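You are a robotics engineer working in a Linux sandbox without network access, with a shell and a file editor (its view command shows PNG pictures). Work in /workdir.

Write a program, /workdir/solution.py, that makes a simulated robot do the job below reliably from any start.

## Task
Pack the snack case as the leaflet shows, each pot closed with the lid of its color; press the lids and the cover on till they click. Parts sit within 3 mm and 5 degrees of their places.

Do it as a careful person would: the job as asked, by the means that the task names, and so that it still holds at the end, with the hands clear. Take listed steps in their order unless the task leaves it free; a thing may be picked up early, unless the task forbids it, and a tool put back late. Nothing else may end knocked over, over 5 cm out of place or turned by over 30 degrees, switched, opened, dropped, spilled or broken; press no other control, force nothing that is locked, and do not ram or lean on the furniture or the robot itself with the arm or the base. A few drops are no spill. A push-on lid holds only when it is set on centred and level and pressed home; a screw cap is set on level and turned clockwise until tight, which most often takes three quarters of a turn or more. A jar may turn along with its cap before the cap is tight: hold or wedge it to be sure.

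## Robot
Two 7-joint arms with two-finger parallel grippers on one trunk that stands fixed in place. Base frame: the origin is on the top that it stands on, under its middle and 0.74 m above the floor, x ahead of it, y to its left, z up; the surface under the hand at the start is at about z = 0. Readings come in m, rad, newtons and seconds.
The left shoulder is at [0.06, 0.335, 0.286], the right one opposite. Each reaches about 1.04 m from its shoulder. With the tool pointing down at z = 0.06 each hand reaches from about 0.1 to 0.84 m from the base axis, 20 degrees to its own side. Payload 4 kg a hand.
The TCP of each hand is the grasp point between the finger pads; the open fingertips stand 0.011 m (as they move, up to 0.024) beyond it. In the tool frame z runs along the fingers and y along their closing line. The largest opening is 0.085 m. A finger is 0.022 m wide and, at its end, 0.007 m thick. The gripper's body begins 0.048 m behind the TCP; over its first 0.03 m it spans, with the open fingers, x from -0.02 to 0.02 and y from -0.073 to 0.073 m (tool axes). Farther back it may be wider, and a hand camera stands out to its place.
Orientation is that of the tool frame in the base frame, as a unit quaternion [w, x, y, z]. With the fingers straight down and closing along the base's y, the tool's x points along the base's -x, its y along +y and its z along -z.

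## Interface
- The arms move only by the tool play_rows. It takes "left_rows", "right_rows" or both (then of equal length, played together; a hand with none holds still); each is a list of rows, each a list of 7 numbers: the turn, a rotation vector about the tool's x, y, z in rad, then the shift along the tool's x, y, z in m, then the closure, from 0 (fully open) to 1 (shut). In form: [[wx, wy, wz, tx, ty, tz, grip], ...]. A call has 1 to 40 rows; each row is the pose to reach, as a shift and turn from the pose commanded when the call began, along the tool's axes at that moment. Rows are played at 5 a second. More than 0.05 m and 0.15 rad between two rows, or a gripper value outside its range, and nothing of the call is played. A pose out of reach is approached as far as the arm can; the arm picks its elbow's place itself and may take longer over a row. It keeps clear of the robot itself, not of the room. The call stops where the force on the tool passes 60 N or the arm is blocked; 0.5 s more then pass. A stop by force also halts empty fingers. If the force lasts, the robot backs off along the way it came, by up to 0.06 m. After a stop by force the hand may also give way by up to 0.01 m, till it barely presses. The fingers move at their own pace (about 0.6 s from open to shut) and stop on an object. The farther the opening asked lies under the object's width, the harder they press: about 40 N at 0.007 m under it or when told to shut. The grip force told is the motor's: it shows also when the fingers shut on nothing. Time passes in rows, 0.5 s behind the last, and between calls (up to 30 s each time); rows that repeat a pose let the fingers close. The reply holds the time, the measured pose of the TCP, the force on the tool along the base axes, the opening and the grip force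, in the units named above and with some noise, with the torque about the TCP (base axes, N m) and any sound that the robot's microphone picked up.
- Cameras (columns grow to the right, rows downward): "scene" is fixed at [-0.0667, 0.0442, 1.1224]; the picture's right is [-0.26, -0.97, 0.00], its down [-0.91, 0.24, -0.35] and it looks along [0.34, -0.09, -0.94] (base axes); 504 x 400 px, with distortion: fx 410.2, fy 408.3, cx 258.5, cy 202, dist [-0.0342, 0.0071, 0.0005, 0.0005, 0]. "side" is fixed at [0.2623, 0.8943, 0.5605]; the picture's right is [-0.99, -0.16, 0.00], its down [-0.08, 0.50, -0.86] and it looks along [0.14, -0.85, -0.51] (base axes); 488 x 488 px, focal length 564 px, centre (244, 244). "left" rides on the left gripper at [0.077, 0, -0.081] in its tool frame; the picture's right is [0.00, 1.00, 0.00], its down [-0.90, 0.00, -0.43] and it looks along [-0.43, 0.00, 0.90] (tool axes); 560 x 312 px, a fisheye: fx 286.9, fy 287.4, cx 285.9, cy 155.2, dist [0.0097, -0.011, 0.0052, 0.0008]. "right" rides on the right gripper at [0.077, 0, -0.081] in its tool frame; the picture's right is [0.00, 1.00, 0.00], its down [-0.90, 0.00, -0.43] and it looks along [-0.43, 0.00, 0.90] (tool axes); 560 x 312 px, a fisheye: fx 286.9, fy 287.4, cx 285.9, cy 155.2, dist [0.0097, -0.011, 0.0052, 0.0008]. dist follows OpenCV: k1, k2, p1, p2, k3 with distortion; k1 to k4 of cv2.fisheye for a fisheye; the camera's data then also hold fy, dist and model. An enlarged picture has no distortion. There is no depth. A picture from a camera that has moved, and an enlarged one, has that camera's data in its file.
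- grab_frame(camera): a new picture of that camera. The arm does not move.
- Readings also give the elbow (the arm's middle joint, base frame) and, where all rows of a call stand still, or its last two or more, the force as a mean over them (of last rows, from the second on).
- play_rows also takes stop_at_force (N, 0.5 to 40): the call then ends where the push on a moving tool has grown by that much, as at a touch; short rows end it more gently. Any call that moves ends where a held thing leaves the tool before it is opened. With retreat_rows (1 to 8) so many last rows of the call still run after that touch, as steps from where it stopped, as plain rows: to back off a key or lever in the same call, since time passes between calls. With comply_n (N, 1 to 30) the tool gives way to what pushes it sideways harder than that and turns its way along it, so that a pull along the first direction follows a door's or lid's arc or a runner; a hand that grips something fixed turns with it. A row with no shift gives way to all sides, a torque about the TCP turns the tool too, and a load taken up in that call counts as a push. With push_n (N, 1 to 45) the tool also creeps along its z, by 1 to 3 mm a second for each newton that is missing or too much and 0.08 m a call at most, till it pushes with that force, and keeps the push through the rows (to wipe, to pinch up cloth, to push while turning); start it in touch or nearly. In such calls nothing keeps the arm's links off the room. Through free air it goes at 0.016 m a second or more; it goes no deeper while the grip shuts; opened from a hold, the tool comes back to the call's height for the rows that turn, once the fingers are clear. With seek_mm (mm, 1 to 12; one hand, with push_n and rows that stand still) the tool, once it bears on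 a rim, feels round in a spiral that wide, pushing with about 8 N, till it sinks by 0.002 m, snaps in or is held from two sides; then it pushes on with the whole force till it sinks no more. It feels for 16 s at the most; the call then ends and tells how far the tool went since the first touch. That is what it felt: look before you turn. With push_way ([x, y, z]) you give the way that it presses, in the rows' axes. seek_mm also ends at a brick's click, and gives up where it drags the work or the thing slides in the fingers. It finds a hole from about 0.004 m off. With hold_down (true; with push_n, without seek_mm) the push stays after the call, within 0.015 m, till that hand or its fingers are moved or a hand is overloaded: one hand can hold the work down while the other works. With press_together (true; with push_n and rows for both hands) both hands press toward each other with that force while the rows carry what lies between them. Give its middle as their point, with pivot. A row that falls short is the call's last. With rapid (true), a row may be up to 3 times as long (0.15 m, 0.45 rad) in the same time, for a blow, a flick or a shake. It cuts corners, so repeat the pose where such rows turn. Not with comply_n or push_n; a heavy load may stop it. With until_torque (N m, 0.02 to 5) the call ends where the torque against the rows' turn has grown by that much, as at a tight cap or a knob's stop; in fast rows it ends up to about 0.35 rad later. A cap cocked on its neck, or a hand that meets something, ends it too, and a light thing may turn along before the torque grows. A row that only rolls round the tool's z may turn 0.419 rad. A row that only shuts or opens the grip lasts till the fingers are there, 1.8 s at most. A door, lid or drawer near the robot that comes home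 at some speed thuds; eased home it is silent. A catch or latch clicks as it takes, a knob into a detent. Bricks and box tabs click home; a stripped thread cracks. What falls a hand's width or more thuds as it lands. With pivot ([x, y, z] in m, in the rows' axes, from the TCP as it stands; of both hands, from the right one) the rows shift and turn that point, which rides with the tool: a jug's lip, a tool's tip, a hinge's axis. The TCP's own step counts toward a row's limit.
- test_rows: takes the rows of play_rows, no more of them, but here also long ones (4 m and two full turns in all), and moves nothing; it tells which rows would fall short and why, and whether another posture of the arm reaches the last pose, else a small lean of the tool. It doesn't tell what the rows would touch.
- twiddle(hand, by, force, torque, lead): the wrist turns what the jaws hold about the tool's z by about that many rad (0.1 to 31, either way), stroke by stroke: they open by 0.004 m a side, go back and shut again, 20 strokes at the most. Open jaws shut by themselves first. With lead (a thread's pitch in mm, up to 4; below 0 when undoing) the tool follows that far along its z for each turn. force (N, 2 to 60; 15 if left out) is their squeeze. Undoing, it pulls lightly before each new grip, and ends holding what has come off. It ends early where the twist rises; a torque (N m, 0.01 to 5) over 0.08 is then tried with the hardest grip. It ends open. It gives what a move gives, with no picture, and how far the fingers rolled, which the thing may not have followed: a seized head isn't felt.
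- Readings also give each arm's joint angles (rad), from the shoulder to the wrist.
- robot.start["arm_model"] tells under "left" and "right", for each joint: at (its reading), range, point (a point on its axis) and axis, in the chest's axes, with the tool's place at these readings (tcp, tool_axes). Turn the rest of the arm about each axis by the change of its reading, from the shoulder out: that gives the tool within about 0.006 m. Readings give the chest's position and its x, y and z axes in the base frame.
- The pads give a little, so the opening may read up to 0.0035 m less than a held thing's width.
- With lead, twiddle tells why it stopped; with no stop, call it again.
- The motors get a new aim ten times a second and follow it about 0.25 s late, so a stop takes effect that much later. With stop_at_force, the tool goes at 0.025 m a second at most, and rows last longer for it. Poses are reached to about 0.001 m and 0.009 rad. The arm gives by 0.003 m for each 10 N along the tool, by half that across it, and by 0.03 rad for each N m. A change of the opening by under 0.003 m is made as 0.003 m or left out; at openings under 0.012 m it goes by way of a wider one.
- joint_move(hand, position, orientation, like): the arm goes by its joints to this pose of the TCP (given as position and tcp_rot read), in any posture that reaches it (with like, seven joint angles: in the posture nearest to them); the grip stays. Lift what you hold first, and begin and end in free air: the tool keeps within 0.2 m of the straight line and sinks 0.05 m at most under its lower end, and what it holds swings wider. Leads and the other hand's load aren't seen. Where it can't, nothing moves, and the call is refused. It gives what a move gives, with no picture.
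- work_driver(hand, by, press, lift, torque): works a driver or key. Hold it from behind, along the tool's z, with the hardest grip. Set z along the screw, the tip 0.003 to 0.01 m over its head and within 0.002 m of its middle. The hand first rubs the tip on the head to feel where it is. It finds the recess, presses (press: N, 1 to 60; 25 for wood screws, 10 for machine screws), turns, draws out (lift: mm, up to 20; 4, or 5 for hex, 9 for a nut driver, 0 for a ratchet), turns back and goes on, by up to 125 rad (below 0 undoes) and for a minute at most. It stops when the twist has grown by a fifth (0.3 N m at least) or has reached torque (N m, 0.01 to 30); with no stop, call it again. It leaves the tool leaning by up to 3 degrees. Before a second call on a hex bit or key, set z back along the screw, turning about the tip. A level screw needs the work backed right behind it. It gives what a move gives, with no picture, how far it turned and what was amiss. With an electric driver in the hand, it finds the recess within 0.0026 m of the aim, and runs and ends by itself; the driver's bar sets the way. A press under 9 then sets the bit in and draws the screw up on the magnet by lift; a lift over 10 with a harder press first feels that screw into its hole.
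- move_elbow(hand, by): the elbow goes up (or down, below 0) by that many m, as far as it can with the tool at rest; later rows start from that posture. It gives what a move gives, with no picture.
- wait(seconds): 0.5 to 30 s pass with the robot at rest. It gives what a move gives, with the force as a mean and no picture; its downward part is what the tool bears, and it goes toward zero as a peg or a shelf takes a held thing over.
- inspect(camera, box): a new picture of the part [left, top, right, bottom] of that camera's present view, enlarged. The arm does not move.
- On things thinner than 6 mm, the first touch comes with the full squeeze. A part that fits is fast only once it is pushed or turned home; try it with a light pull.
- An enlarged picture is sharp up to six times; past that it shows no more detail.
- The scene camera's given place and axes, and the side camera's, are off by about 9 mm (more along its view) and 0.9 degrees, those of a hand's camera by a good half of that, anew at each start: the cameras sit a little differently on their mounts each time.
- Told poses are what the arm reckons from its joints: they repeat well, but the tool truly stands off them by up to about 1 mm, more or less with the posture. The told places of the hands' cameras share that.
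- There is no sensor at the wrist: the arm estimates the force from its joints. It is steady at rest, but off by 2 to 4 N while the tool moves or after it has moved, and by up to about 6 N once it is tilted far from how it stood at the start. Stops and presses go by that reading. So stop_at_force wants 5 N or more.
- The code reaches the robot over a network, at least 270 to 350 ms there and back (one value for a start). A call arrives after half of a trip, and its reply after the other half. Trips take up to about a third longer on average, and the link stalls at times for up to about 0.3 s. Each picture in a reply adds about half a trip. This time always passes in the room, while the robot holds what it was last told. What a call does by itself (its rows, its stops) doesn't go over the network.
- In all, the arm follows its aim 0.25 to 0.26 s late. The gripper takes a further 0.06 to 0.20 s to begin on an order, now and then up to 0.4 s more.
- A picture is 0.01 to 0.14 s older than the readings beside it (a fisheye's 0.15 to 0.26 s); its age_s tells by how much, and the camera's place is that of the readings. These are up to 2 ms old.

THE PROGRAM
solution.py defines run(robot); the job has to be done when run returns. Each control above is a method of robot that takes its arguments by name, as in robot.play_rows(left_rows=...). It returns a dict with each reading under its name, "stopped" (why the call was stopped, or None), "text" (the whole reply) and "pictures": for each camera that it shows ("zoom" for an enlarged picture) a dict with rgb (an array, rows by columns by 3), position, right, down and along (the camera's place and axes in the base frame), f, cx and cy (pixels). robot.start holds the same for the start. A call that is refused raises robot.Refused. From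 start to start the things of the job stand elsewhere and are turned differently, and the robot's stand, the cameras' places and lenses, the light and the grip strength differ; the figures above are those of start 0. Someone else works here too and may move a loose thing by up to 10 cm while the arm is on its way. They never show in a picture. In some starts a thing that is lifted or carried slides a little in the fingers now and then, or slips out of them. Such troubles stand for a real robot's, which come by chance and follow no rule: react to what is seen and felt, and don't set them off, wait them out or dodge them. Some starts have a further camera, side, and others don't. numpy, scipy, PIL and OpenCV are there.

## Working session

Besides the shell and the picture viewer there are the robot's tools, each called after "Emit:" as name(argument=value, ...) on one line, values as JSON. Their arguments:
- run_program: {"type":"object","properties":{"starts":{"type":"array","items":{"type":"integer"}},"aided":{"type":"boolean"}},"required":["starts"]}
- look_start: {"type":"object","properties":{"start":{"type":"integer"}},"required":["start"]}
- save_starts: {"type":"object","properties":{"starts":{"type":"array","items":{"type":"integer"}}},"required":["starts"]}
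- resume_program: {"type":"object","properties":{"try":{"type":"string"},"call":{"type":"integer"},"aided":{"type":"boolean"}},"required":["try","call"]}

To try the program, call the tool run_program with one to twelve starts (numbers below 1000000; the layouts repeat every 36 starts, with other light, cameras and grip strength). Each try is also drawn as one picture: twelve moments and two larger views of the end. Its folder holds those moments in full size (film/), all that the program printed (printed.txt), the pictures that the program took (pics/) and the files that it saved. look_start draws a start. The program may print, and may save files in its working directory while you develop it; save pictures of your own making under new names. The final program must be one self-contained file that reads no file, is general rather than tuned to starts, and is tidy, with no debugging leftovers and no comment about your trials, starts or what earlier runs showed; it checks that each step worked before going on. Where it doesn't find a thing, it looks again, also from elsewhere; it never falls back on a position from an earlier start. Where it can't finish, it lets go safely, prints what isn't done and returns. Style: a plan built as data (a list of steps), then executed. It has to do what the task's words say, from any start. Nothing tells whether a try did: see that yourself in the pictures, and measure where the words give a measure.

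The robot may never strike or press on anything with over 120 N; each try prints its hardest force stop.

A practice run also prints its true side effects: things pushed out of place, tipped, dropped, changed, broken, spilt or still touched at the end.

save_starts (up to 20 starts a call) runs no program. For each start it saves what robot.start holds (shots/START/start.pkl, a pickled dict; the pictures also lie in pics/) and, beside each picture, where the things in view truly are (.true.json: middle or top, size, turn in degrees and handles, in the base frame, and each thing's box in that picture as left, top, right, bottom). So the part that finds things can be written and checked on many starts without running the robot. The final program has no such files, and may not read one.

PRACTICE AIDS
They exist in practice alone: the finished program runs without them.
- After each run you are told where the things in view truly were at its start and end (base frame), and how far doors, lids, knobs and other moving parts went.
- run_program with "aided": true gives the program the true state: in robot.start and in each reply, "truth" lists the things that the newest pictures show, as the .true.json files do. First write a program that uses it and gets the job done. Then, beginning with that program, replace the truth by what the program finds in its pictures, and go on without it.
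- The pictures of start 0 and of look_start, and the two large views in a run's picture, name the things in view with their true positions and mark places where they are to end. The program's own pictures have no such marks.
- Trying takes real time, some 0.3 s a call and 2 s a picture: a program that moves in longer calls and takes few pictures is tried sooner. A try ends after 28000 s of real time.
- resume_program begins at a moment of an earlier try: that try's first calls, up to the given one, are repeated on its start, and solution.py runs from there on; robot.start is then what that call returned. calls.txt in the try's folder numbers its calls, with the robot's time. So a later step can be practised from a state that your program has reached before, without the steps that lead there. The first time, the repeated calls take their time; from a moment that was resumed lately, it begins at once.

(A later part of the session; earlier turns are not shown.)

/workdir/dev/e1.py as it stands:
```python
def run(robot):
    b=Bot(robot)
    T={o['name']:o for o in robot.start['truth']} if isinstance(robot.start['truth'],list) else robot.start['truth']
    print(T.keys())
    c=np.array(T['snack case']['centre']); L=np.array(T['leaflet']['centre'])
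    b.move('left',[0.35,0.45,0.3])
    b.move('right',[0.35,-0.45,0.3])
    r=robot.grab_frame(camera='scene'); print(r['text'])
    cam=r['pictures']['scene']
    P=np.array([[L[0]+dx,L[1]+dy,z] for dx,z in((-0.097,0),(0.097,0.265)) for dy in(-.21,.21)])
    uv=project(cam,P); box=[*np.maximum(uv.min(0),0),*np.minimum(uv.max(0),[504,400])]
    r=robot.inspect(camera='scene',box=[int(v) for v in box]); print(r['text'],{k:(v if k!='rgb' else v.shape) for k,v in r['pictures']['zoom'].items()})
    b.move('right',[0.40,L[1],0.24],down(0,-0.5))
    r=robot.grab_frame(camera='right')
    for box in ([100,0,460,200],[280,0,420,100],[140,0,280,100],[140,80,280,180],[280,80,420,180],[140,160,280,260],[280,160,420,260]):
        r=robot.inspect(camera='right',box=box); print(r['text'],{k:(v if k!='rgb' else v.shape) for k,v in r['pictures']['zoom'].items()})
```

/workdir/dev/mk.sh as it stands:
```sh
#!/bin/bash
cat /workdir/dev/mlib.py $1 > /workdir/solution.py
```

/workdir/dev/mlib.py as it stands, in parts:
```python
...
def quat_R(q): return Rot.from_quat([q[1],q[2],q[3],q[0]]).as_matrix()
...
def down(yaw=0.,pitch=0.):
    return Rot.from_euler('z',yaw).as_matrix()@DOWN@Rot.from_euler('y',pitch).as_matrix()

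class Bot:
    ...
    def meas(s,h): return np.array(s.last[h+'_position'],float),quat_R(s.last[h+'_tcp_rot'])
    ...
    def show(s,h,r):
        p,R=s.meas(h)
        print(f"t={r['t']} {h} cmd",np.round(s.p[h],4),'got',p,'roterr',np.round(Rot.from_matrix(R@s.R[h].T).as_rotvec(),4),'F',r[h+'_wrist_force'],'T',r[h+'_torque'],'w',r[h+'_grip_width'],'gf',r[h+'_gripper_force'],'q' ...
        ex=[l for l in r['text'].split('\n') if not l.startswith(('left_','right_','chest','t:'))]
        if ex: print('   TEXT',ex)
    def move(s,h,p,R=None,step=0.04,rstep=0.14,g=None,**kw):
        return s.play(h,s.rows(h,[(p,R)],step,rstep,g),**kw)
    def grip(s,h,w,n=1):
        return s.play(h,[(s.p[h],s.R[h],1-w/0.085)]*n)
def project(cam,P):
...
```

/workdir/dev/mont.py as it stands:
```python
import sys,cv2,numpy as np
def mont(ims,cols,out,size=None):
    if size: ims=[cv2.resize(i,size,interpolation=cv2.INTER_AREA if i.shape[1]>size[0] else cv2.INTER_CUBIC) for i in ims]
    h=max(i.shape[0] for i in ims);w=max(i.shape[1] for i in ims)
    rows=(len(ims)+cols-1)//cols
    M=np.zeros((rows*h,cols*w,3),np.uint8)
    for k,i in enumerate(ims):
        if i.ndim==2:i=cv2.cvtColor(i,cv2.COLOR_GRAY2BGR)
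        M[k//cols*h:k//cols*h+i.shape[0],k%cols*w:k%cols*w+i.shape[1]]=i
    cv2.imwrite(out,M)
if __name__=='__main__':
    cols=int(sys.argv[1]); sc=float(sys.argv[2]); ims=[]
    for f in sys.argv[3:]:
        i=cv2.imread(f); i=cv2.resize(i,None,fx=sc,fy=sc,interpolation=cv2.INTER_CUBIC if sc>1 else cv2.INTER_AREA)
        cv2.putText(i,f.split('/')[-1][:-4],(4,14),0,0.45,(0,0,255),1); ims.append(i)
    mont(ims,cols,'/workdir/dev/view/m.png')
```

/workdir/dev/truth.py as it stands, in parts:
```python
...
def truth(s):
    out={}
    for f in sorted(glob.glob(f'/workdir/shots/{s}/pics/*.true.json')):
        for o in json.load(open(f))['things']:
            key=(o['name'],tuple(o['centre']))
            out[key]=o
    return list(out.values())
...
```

View /workdir/dev/view/m.png

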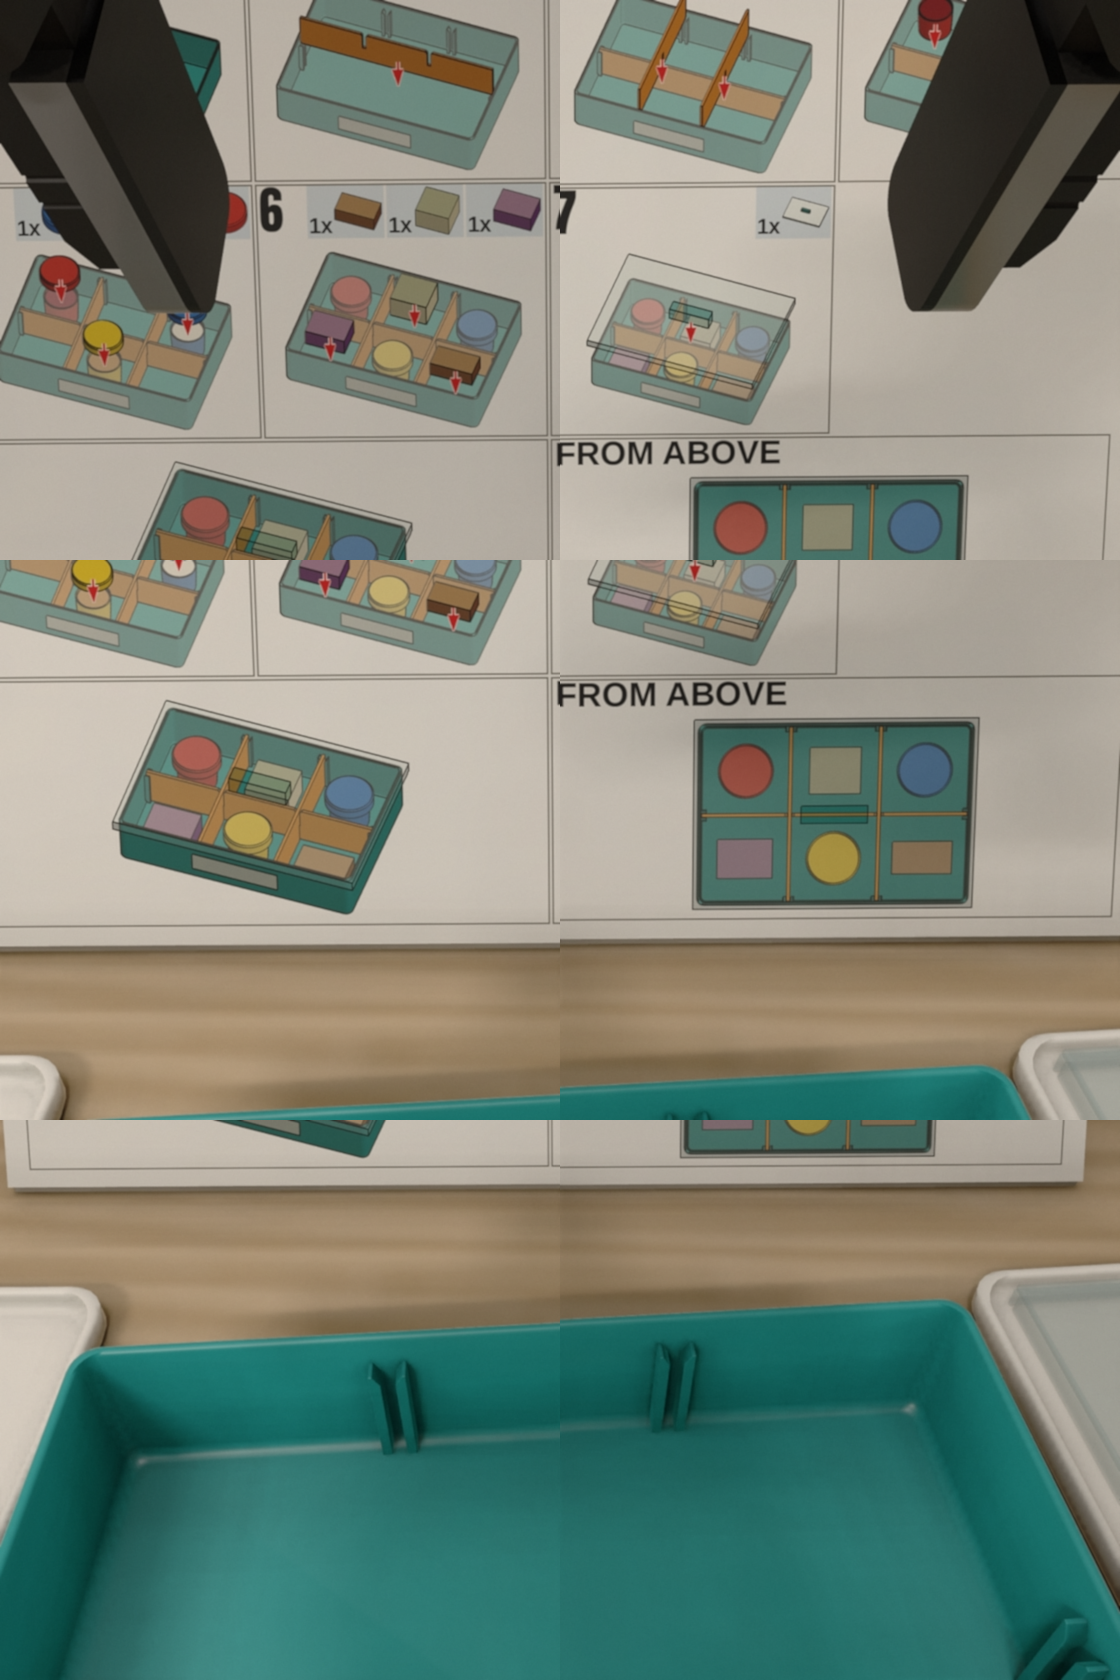

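View /workdir/dev/view/a.png

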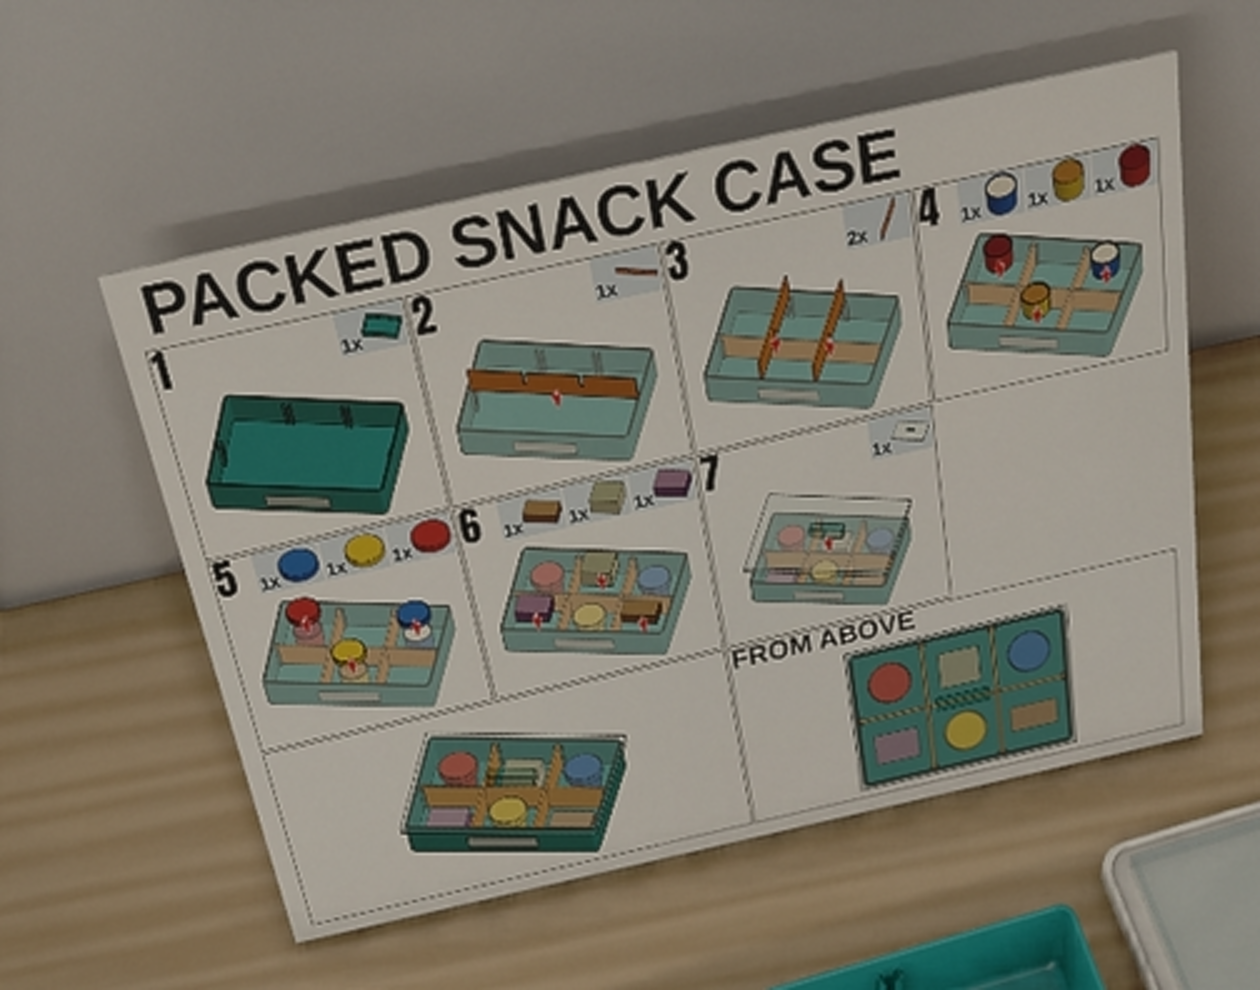

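```bash
cd /workdir; cat > dev/leaf.py <<'E'
import sys; sys.path.insert(0,'/workdir/dev')
from mlib import *; from truth import truth; from mont import mont
import pickle
ims=[]
for s in range(36):
    d=pickle.load(open(f'/workdir/shots/{s}/start.pkl','rb'))
    L=[o for o in truth(s) if o['name']=='leaflet']
    if L: c=np.array(L[0]['centre']); yaw=np.radians(L[0]['yaw'])
    else:
        C=[o for o in truth(s) if o['name']=='snack case'][0]; c=np.array([0.635,C['centre'][1],0.133]); yaw=-np.pi/2
    ex=np.array([np.cos(yaw),np.sin(yaw),0]); ey=np.array([-np.sin(yaw),np.cos(yaw),0])
    up=ey*0.186+np.array([0,0,0.265]); up/=np.linalg.norm(up)
    u,v=np.meshgrid(np.linspace(-0.24,0.24,240),np.linspace(0.0,-0.18,90))
    P=c+u[...,None]*ex+v[...,None]*up
    row=[]
    for cam in ('scene','right'):
        cm=d['pictures'][cam]; uv=project(cm,P).astype(np.float32)
        row.append(cv2.remap(cm['rgb'][...,::-1],uv[...,0],uv[...,1],cv2.INTER_CUBIC))
    im=np.hstack(row); cv2.putText(im,str(s),(2,14),0,0.5,(0,0,255),1); ims.append(im)
mont(ims,4,'/workdir/dev/view/m.png')
E
python3 dev/leaf.py
```

```text
(no output)
```

View /workdir/dev/view/m.png

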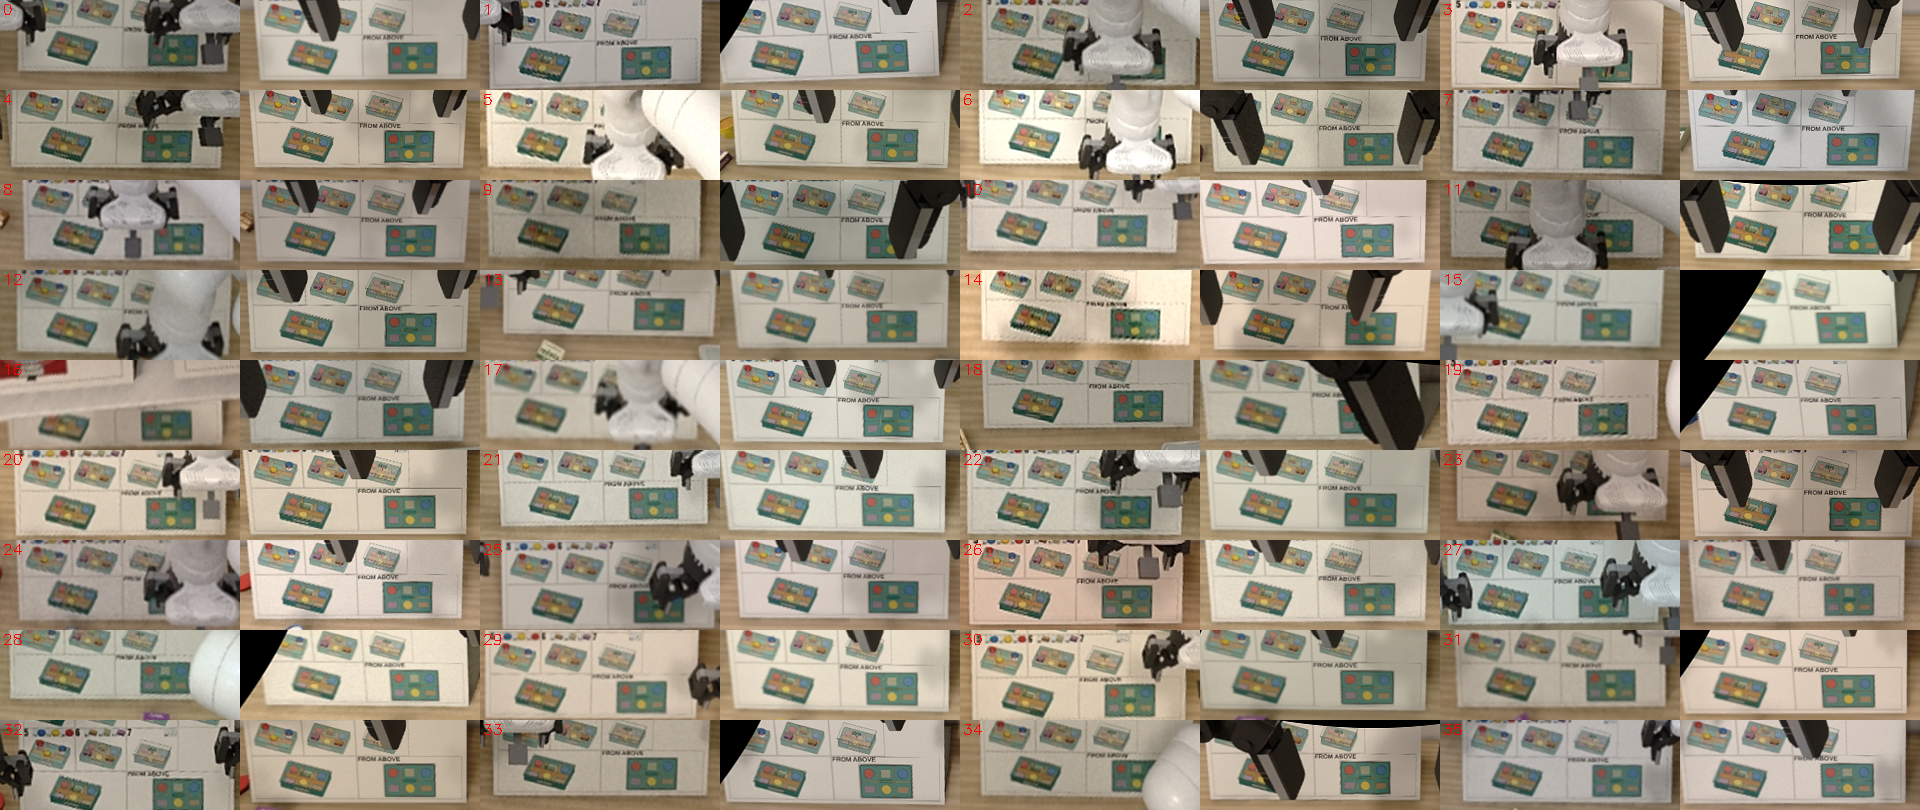

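```bash
cd /workdir; cat >> dev/mlib.py <<'E'
def zoom_at(robot,name,cam,P,half):
    uv=project(cam,P); H,W=cam['rgb'].shape[:2]
    u=int(np.clip(uv[0],half,W-half)); v=int(np.clip(uv[1],half,H-half))
    return robot.inspect(camera=name,box=[u-half,v-half,u+half,v+half])
def handcam(b,h):
    p,R=b.meas(h); c=dict(b.r.start['pictures'][h]); s=b.r.start
    p0,R0=np.array(s[h+'_position']),quat_R(s[h+'_tcp_rot']); D=R@R0.T
    c['position']=p+D@(c['position']-p0)
    for k in('right','down','along'): c[k]=D@c[k]
    return c
def view(b,h,P,dist,yaw=0.,pitch=0.):
    R=down(yaw,pitch); ax=R@np.array([-0.43,0,0.903]); 
    b.move(h,np.array(P)-ax*dist-R@np.array([0.077,0,-0.081]),R)
E
cat > dev/e2.py <<'E'
def run(robot):
    b=Bot(robot)
    print(robot.start['truth'][0])
    T={o['name']:np.array(o['centre']) for o in robot.start['truth']}
    c=T['snack case']
    b.move('left',[0.35,0.35,0.3])
    view(b,'right',c,0.30)
    robot.grab_frame(camera='right')
    for d in ([0.08,0.04,0],[0,-0.12,0],[-0.08,0.04,0]): zoom_at(robot,'right',handcam(b,'right'),c+d,35)
    view(b,'right',T['short divider']+[0.04,0,0],0.25)
    robot.grab_frame(camera='right')
    zoom_at(robot,'right',handcam(b,'right'),T['short divider']+[0.04,0,0],110)
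    view(b,'right',T['short divider']+[0.04,0,0],0.25,-np.pi/2)
    robot.grab_frame(camera='right')
    zoom_at(robot,'right',handcam(b,'right'),T['short divider']+[0.04,0,0],110)
    view(b,'right',T['snack case cover'],0.25,-np.pi/2)
    robot.grab_frame(camera='right')
    zoom_at(robot,'right',handcam(b,'right'),T['snack case cover'],50)
    for n in ['red dip pot','yellow dip pot','blue dip pot','red dip pot lid','mini cracker pack','oat bite pack']:
        view(b,'left',T[n],0.2)
        zoom_at(robot,'left',handcam(b,'left'),T[n],55)
    sc=robot.start['pictures']['side']
    for P in (c,T['short divider'],T['snack case cover'],T['red dip pot lid'],T['raisin box'],T['yellow dip pot']):
        zoom_at(robot,'side',sc,P,50)
E
dev/mk.sh dev/e2.py
```

```text
(no output)
```

Emit:
run_program(starts=[0], aided=true)

```text
start 0: the program ran to its end; ended at 38 s after 33 calls; force stops 0; side effects: none; picture: runs/004_start0/film.png
truly, at the start (base frame, m): snack case middle [0.359, -0.089, 0.028], turned -87.0 degrees; long divider middle [0.296, -0.387, 0.03], turned -86.0 degrees; short divider middle [0.256, -0.389, 0.03], turned -86.0 degrees; short divider middle [0.216, -0.392, 0.03], turned -86.0 degrees; red dip pot middle [0.348, 0.2, 0.023], turned -90.0 degrees; yellow dip pot middle [0.265, 0.115, 0.023], turned -123.0 degrees; blue dip pot middle [0.421, 0.276, 0.023], turned -159.0 degrees; raisin box middle [0.159, 0.181, 0.011], turned -122.0 degrees; mini cracker pack middle [0.372, 0.428, 0.015], turned 18.0 degrees; oat bite pack middle [0.539, 0.4, 0.01], turned 108.0 degrees; red dip pot lid middle [0.28, 0.305, 0.011], turned 81.0 degrees; yellow dip pot lid middle [0.453, 0.2, 0.011], turned -13.0 degrees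; blue dip pot lid middle [0.215, -0.169, 0.006], turned 79.0 degrees; snack case cover middle [0.404, -0.38, 0.02], turned -86.0 degrees; leaflet middle [0.635, -0.09, 0.133], turned -90.0 degrees; white tray middle [0.348, 0.2, 0.006], turned -90.0 degrees
truly, at the end (base frame, m): snack case middle [0.359, -0.089, 0.028], turned -87.0 degrees; long divider middle [0.296, -0.387, 0.03], turned -86.0 degrees; short divider middle [0.256, -0.389, 0.03], turned -86.0 degrees; short divider middle [0.216, -0.392, 0.03], turned -86.0 degrees; red dip pot middle [0.348, 0.2, 0.023], turned -90.0 degrees; yellow dip pot middle [0.265, 0.115, 0.023], turned -123.0 degrees; blue dip pot middle [0.421, 0.276, 0.023], turned -159.0 degrees; raisin box middle [0.159, 0.181, 0.011], turned -122.0 degrees; mini cracker pack middle [0.372, 0.428, 0.015], turned 18.0 degrees; oat bite pack middle [0.539, 0.4, 0.01], turned 108.0 degrees; red dip pot lid middle [0.28, 0.305, 0.011], turned 81.0 degrees; yellow dip pot lid middle [0.453, 0.2, 0.011], turned -13.0 degrees; blue dip pot lid middle [0.215, -0.169, 0.006], turned 79.0 degrees; snack case cover middle [0.404, -0.38, 0.02], turned -86.0 degrees; white tray middle [0.341, -0.384, 0.012], turned -86.0 degrees; white tray middle [0.348, 0.2, 0.006], turned -90.0 degrees
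[0.833, -0.286, 0.981, 2.484, 0.312, 0.845, 3.061] stop None []
   TEXT ["right joints allow a turn about the tool's z of: [6.283, -1.047]"]
t=15.6 right cmd [ 0.256  -0.3615  0.1748] got [ 0.2565 -0.362   0.1749] roterr [-0.0014 -0.0014 -0.0014] F [-2.2, -0.7, -0.7] T [0.0, -0.38, 0.17] w 0.0851 gf 0.0 q [0.63, -0.105, 0.744, 2.429, 0.101, 0.791, 1.609] stop None []
   TEXT ["right joints allow a turn about the tool's z of: [4.712, -2.793]"]
t=18.4 right cmd [ 0.404  -0.3495  0.1648] got [ 0.4042 -0.3494  0.1645] roterr [-0.0028 -0.      0.0028] F [-0.7, -0.2, -1.9] T [0.0, -0.1, 0.01] w 0.0851 gf 0.1 q [0.503, 0.323, 0.714, 2.066, -0.279, 0.846, 1.944] stop None []
   TEXT ["right joints allow a turn about the tool's z of: [6.109, -1.396]"]
t=21.6 left cmd [0.339  0.2    0.1226] got [0.3384 0.1996 0.122 ] roterr [0.    0.002 0.   ] F [-2.3, 1.5, 0.2] T [-0.16, -0.12, -0.02] w 0.0851 gf 0.1 q [-0.281, 0.48, -0.948, 2.197, 0.588, 0.742, 2.075] stop None []
   TEXT ["left joints allow a turn about the tool's z of: [1.92, -6.283]"]
t=23.5 left cmd [0.256  0.115  0.1226] got [0.2562 0.1144 0.1233] roterr [ 0.004 -0.006  0.   ] F [-1.5, 2.3, 0.5] T [-0.21, -0.15, 0.01] w 0.0851 gf 0.1 q [0.11, 0.433, -0.935, 2.243, 0.555, 0.709, 1.703] stop None []
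   TEXT ["left joints allow a turn about the tool's z of: [2.269, -6.283]"]
t=26.8 left cmd [0.412  0.276  0.1226] got [0.4117 0.2754 0.1225] roterr [0. 0. 0.] F [-1.6, 0.7, 1.2] T [-0.16, -0.15, -0.04] w 0.0851 gf 0.1 q [-0.513, 0.576, -0.935, 2.053, 0.637, 0.829, 2.342] stop None []
   TEXT ["left joints allow a turn about the tool's z of: [1.396, -6.283]"]
t=28.9 left cmd [0.271  0.305  0.1106] got [0.2711 0.304  0.1103] roterr [ 0.    -0.006  0.   ] F [-1.3, 1.4, 1.0] T [0.04, -0.22, -0.02] w 0.0851 gf 0.1 q [-0.752, 0.346, -1.063, 2.484, 0.592, 0.56, 2.342] stop None []
   TEXT ["left joints allow a turn about the tool's z of: [1.92, -6.283]"]
t=31.1 left cmd [0.363  0.428  0.1146] got [0.3632 0.428  0.1146] roterr [-0.006  0.002  0.   ] F [-3.0, 1.2, 1.5] T [-0.04, -0.39, 0.06] w 0.0851 gf 0.1 q [-1.042, 0.55, -0.99, 2.171, 0.672, 0.77, 2.749] stop None []
   TEXT ["left joints allow a turn about the tool's z of: [1.047, -6.283]"]
t=34.2 left cmd [0.53   0.4    0.1096] got [0.5296 0.4003 0.1101] roterr [0. 0. 0.] F [-3.4, 1.0, 1.2] T [-0.12, -0.41, 0.02] w 0.0851 gf 0.1 q [-0.67, 0.801, -0.874, 1.672, 0.705, 1.012, 2.695] stop None []
   TEXT ["left joints allow a turn about the tool's z of: [0.698, -6.283]"]
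```

```bash
cd /workdir; head -c 1500 runs/004_start0/printed.txt; ls runs/004_start0/pics/*.png | tr '\n' ' '; f=($(ls runs/004_start0/pics/*.png | grep -v 000_)); python3 dev/mont.py 3 1 ${f[@]:0:10}; cp dev/view/m.png dev/view/a.png;  python3 dev/mont.py 4 0.9 ${f[@]:10}
```

```text
{'name': 'snack case', 'centre': [0.359, -0.089, 0.028], 'size': [0.246, 0.166, 0.056], 'yaw': -87.0, 'tilt': 0, 'foot_top_z': [0.0, 0.056]}
t=3.7 left cmd [0.35 0.35 0.3 ] got [0.3501 0.3498 0.2997] roterr [-0.002  0.     0.   ] F [-2.9, 0.7, 0.5] T [-0.07, -0.38, -0.05] w 0.0851 gf 0.1 q [-1.506, 0.136, -1.546, 1.878, 0.143, 1.264, 3.058] stop None []
   TEXT ["left joints allow a turn about the tool's z of: [1.222, -6.283]"]
t=5.5 right cmd [ 0.307  -0.089   0.2179] got [ 0.3055 -0.0893  0.218 ] roterr [-0.004 -0.002  0.   ] F [0.1, 1.6, -0.8] T [-0.34, -0.04, -0.01] w 0.0851 gf 0.2 q [0.164, 0.272, -0.75, 1.936, 0.222, 1.016, 2.128] stop None []
   TEXT ["right joints allow a turn about the tool's z of: [5.411, -2.094]"]
t=11.3 right cmd [ 0.2255 -0.392   0.1748] got [ 0.2251 -0.3915  0.1747] roterr [ 0.006 -0.002  0.002] F [-2.1, -0.1, -0.6] T [0.0, -0.13, -0.1] w 0.0851 gf 0.1 q [0.833, -0.286, 0.981, 2.484, 0.312, 0.845, 3.061] stop None []
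   TEXT ["right joints allow a turn about the tool's z of: [6.283, -1.047]"]
t=15.6 right cmd [ 0.256  -0.3615  0.1748] got [ 0.2565 -0.362   0.1749] roterr [-0.0014 -0.0014 -0.0014] F [-2.2, -0.7, -0.7] T [0.0, -0.38, 0.17] w 0.0851 gf 0.0 q [0.63, -0.105, 0.744, 2.429, 0.101, 0.791, 1.609] stop None []
   TEXT ["right joints allow a turn about the tool's z of: [4.712, -2.793]"]
t=18.4 right cmd [ 0.404  -0.3495  0.1648] got [ 0.4042 -0.3494  0.1645] roterr [-0.0028 -0.      0.0028] F [-0.7, -0.2, -1.9] T [0.0, -0.1, 0.01] w 0.0851runs/004_start0/pics/000_left.png runs/004_start0/pics/000_right.png runs/004_start0/pics/000_scene.png runs/004_start0/pics/000_side.png runs/004_start0/pics/004_right.png runs/004_start0/pics/005_zoom.png runs/004_start0/pics/006_zoom.png runs/004_start0/pics/007_zoom.png runs/004_start0/pics/010_right.png runs/004_start0/pics/011_zoom.png runs/004_start0/pics/013_right.png runs/004_start0/pics/014_zoom.png runs/004_start0/pics/017_right.png runs/004_start0/pics/018_zoom.png runs/004_start0/pics/021_zoom.png runs/004_start0/pics/023_zoom.png runs/004_start0/pics/026_zoom.png runs/004_start0/pics/028_zoom.png runs/004_start0/pics/030_zoom.png runs/004_start0/pics/033_zoom.png runs/004_start0/pics/034_zoom.png runs/004_start0/pics/035_zoom.png runs/004_start0/pics/036_zoom.png runs/004_start0/pics/037_zoom.png runs/004_start0/pics/038_zoom.png runs/004_start0/pics/039_zoom.png 
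```

View /workdir/dev/view/a.png

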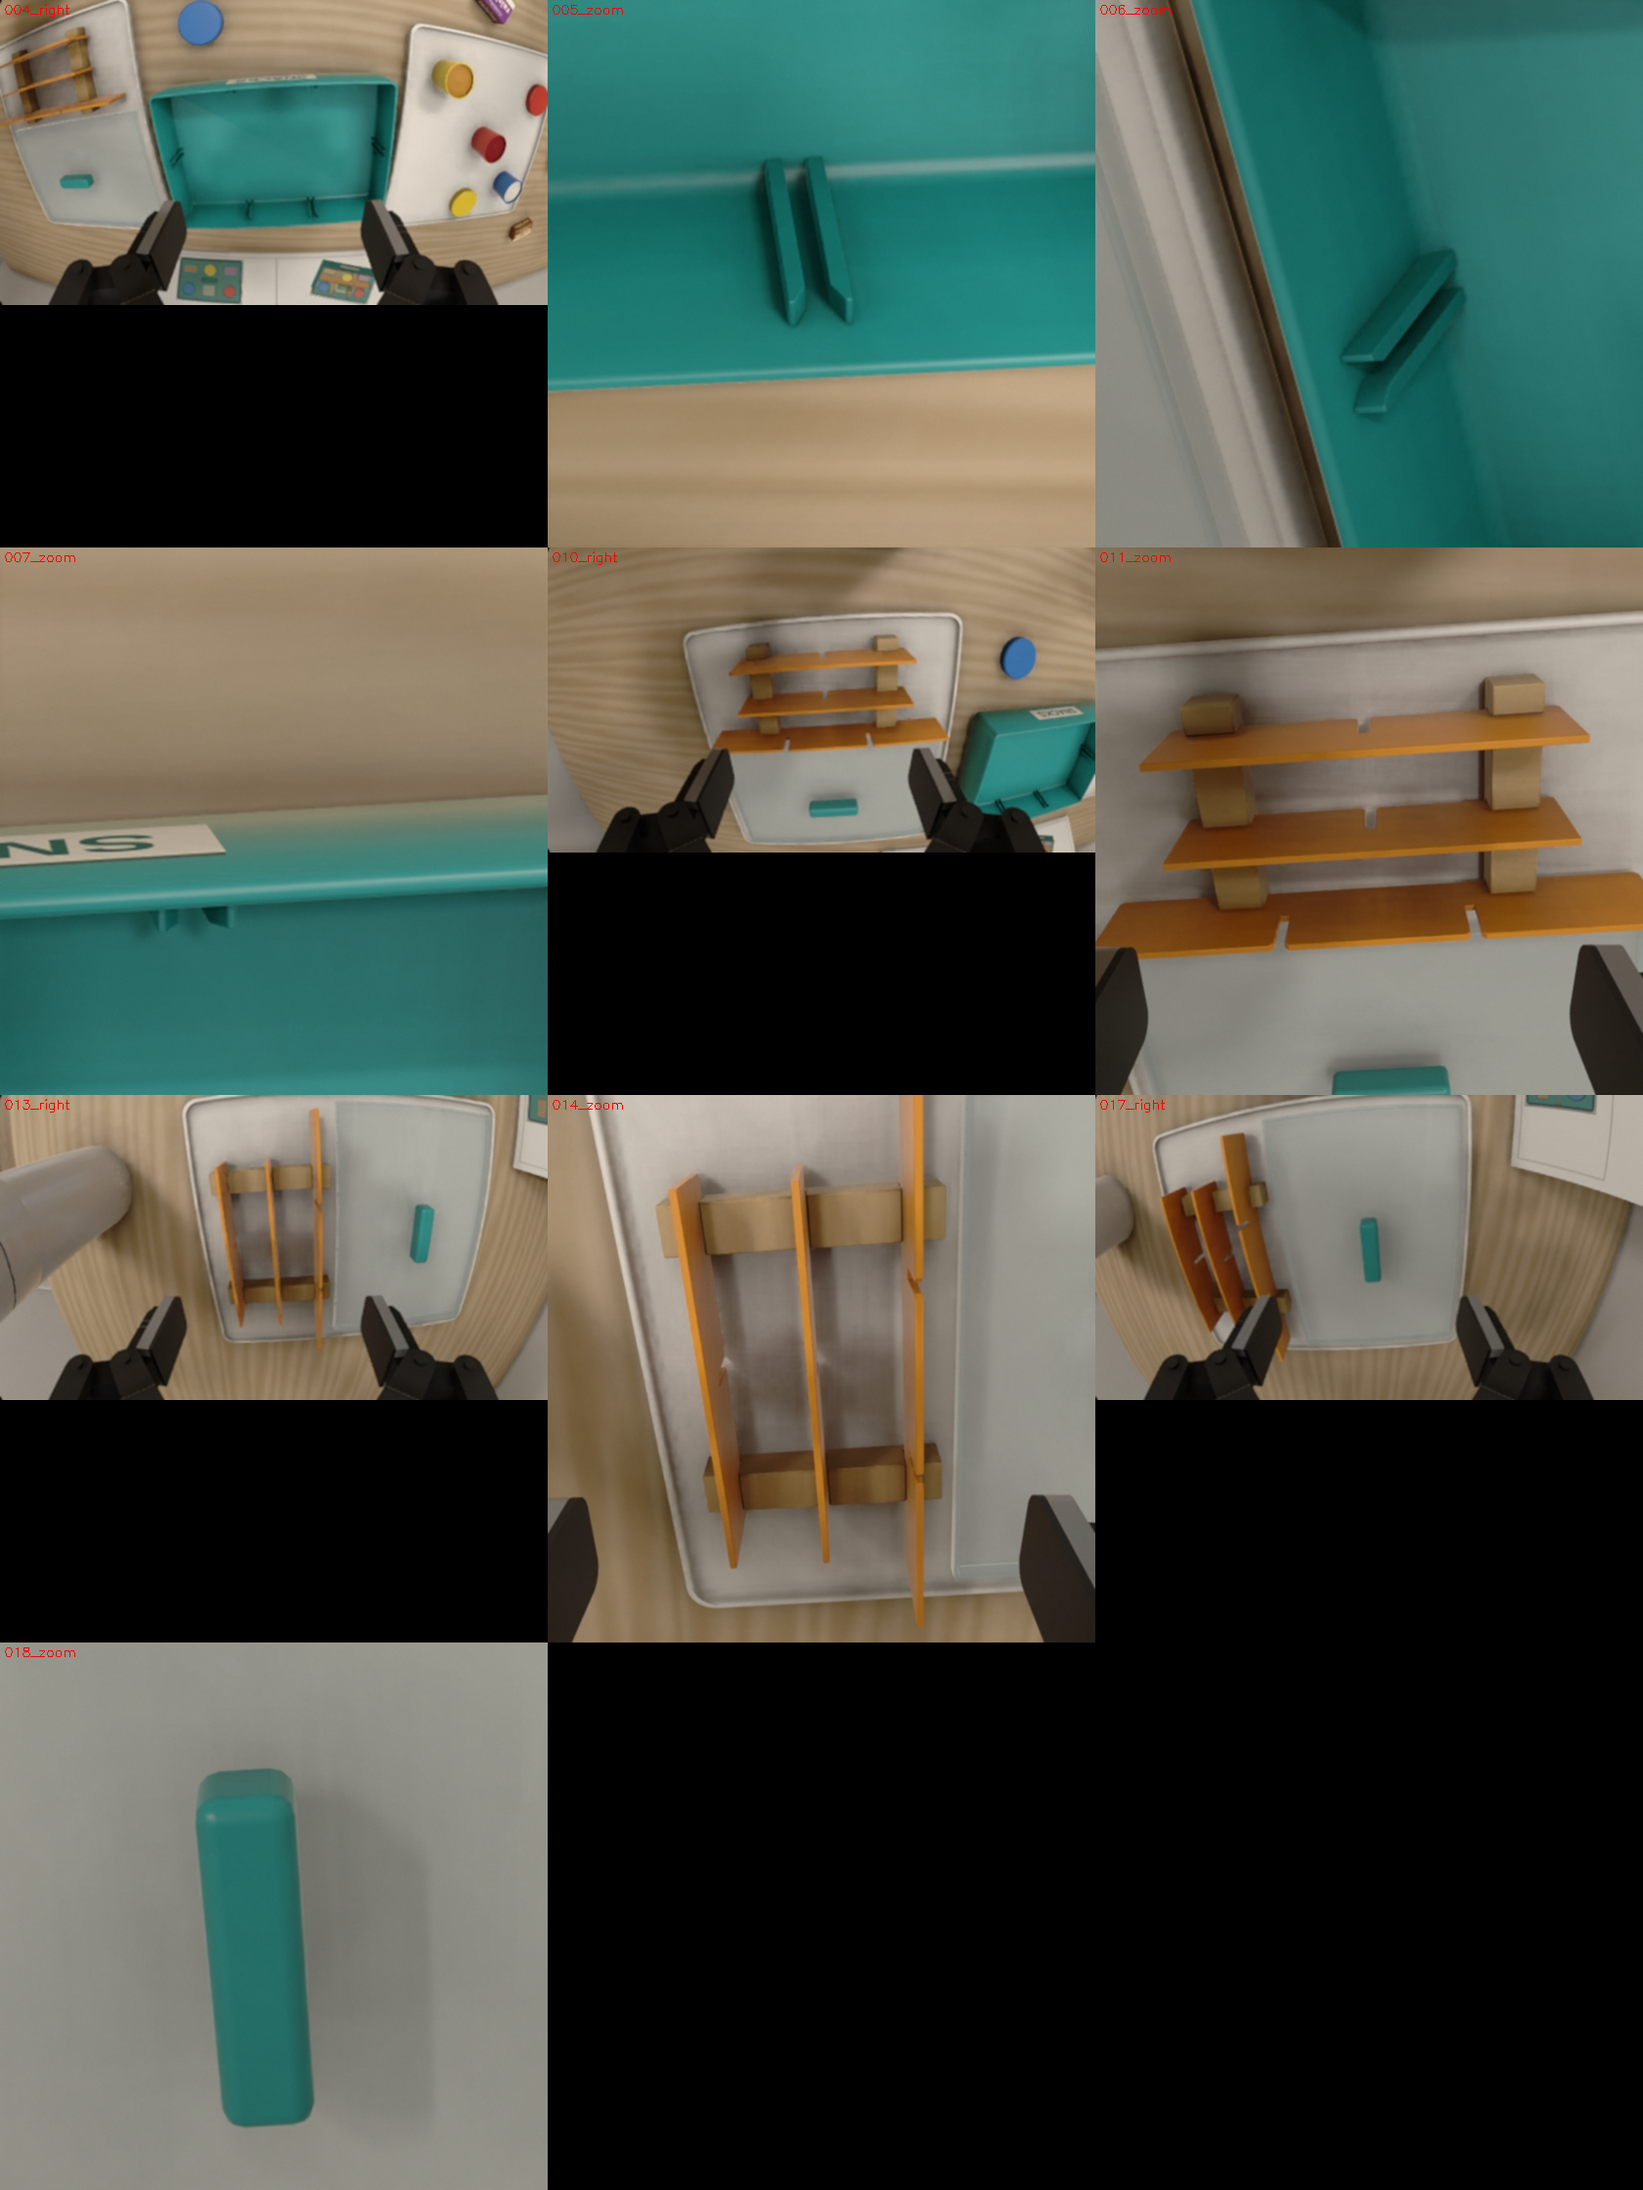

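View /workdir/dev/view/m.png

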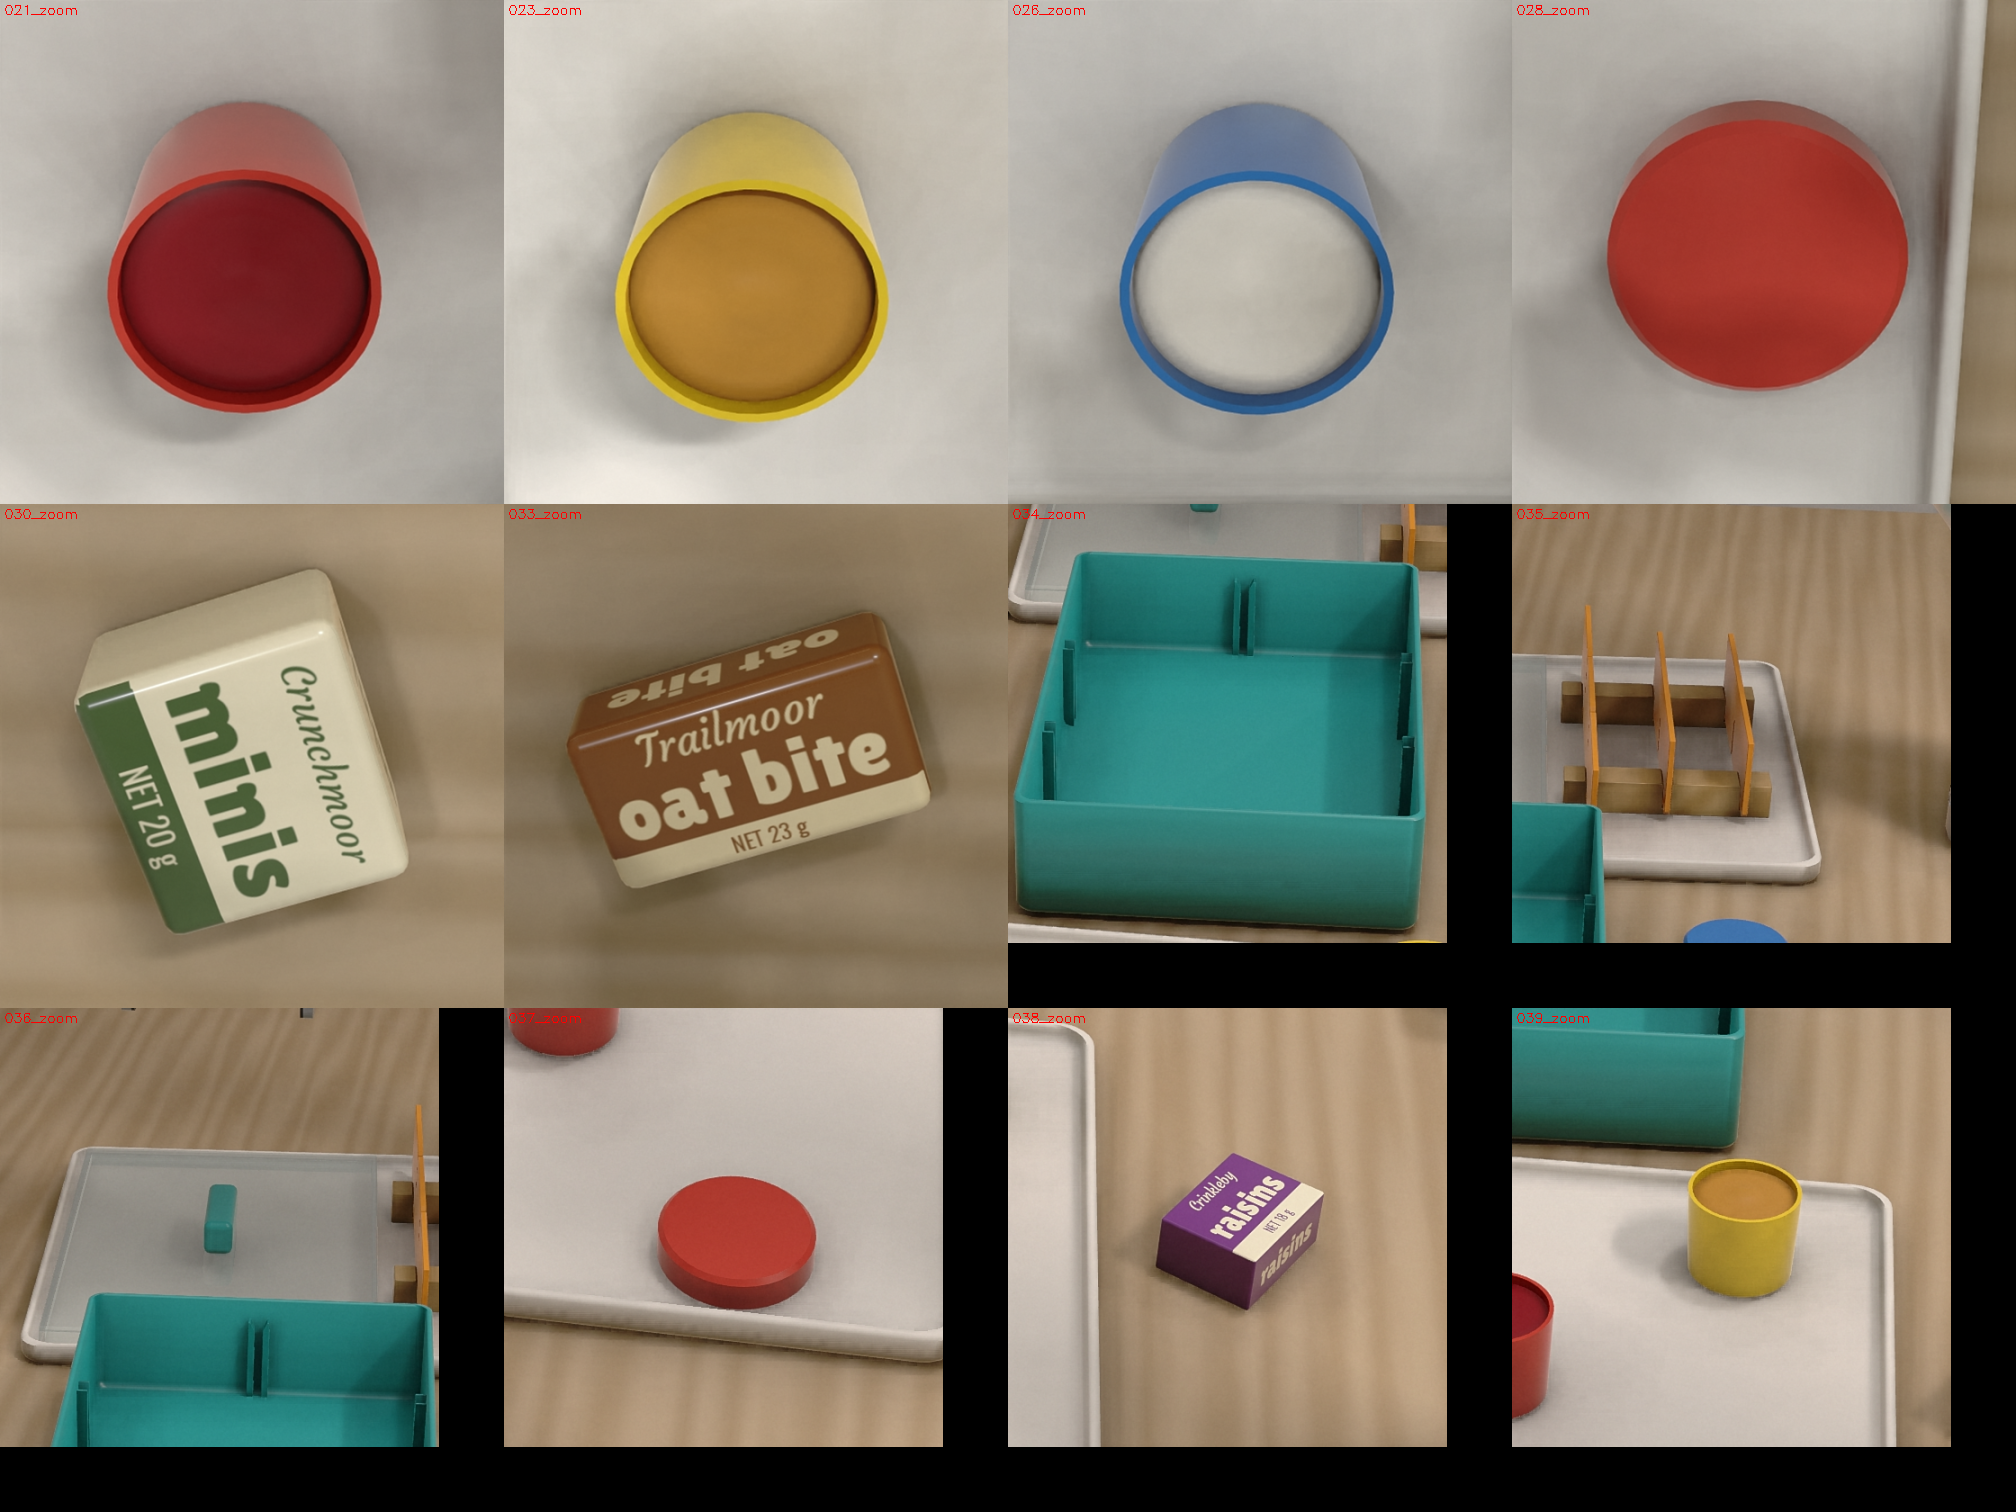

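```bash
cd /workdir; python3 - <<'E'
s=open('dev/mlib.py').read()
s=s.replace("""        ex=[l for l in r['text'].split('\\n') if not l.startswith(('left_','right_','chest','t:'))]
        if ex: print('   TEXT',ex)""","""        ex=[l for l in r['text'].split('\\n') if not l.startswith(('left_','right_','chest','t:','left joints allow','right joints allow'))]
        if ex: print('   TEXT',ex)
        ks=[k for k in r if not k.startswith(('left_','right_','chest')) and k not in('t','text','stopped','pictures','truth')]
        if ks: print('   KEYS',{k:r[k] for k in ks})""")
s=s.replace("""'q',r[h+'_joint angles'],'stop',r['stopped'],list(r.get('pictures',{})))""","""'stop',r['stopped'])""")
s+='''
def ext(w): return 0.011+math.sqrt(0.0575**2-(0.037-(0.085-w)/2)**2)-0.044
def tr(robot,cam='scene',only=None):
    r=robot.grab_frame(camera=cam)
    for o in r['truth']:
        if only is None or any(k in o['name'] for k in only): print('   TRUE',o['name'],o['centre'],o['yaw'],o['tilt'],o['foot_top_z'])
    return r['truth']
def Rz(a): return Rot.from_euler('z',a).as_matrix()
'''
open('dev/mlib.py','w').write(s)
E
cat > dev/e3.py <<'E'
def run(robot):
    b=Bot(robot); T=robot.start['truth']
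    G=lambda n:[o for o in T if o['name']==n]
    C=G('snack case')[0]; c=np.array(C['centre'])*[1,1,0]; cy=np.radians(C['yaw'])
    b.move('left',[0.35,0.35,0.3],quiet=True)
    h='right'; Z=np.array([0,0,1.])
    for k,o in enumerate(G('long divider')+G('short divider')):
        p=np.array(o['centre'])*[1,1,0]; y=np.radians(o['yaw'])
        off=0 if k==0 else 0.025
        p=p+Rz(y)@[-off,0,0]
        b.move(h,p+Z*0.13,down(y),g=1-0.02/0.085,quiet=True)
        b.move(h,p+Z*0.057,step=0.02)
        b.grip(h,0.0,2)
        b.move(h,p+Z*0.13,step=0.02)
        robot.grab_frame(camera=h)
        ty=cy if k==0 else cy+np.pi/2
        q=c+Rz(cy)@[(0,0.04,-0.04)[k],0,0]+Rz(ty)@[-off,0,0]
        b.move(h,q+Z*0.13,down(ty),quiet=True)
        b.move(h,q+Z*0.108,step=0.01)
        tr(robot,h,['divider','case'])
        b.move(h,q+Z*0.046,step=0.005,stop_at_force=8)
        tr(robot,h,['divider','case'])
        b.move(h,q+Z*0.044,step=0.005,stop_at_force=15)
        tr(robot,h,['divider','case'])
        b.grip(h,0.018,2)
        b.move(h,b.p[h]*[1,1,0]+Z*0.13)
        tr(robot,h,['divider','case'])
E
dev/mk.sh dev/e3.py
```

```text
(no output)
```

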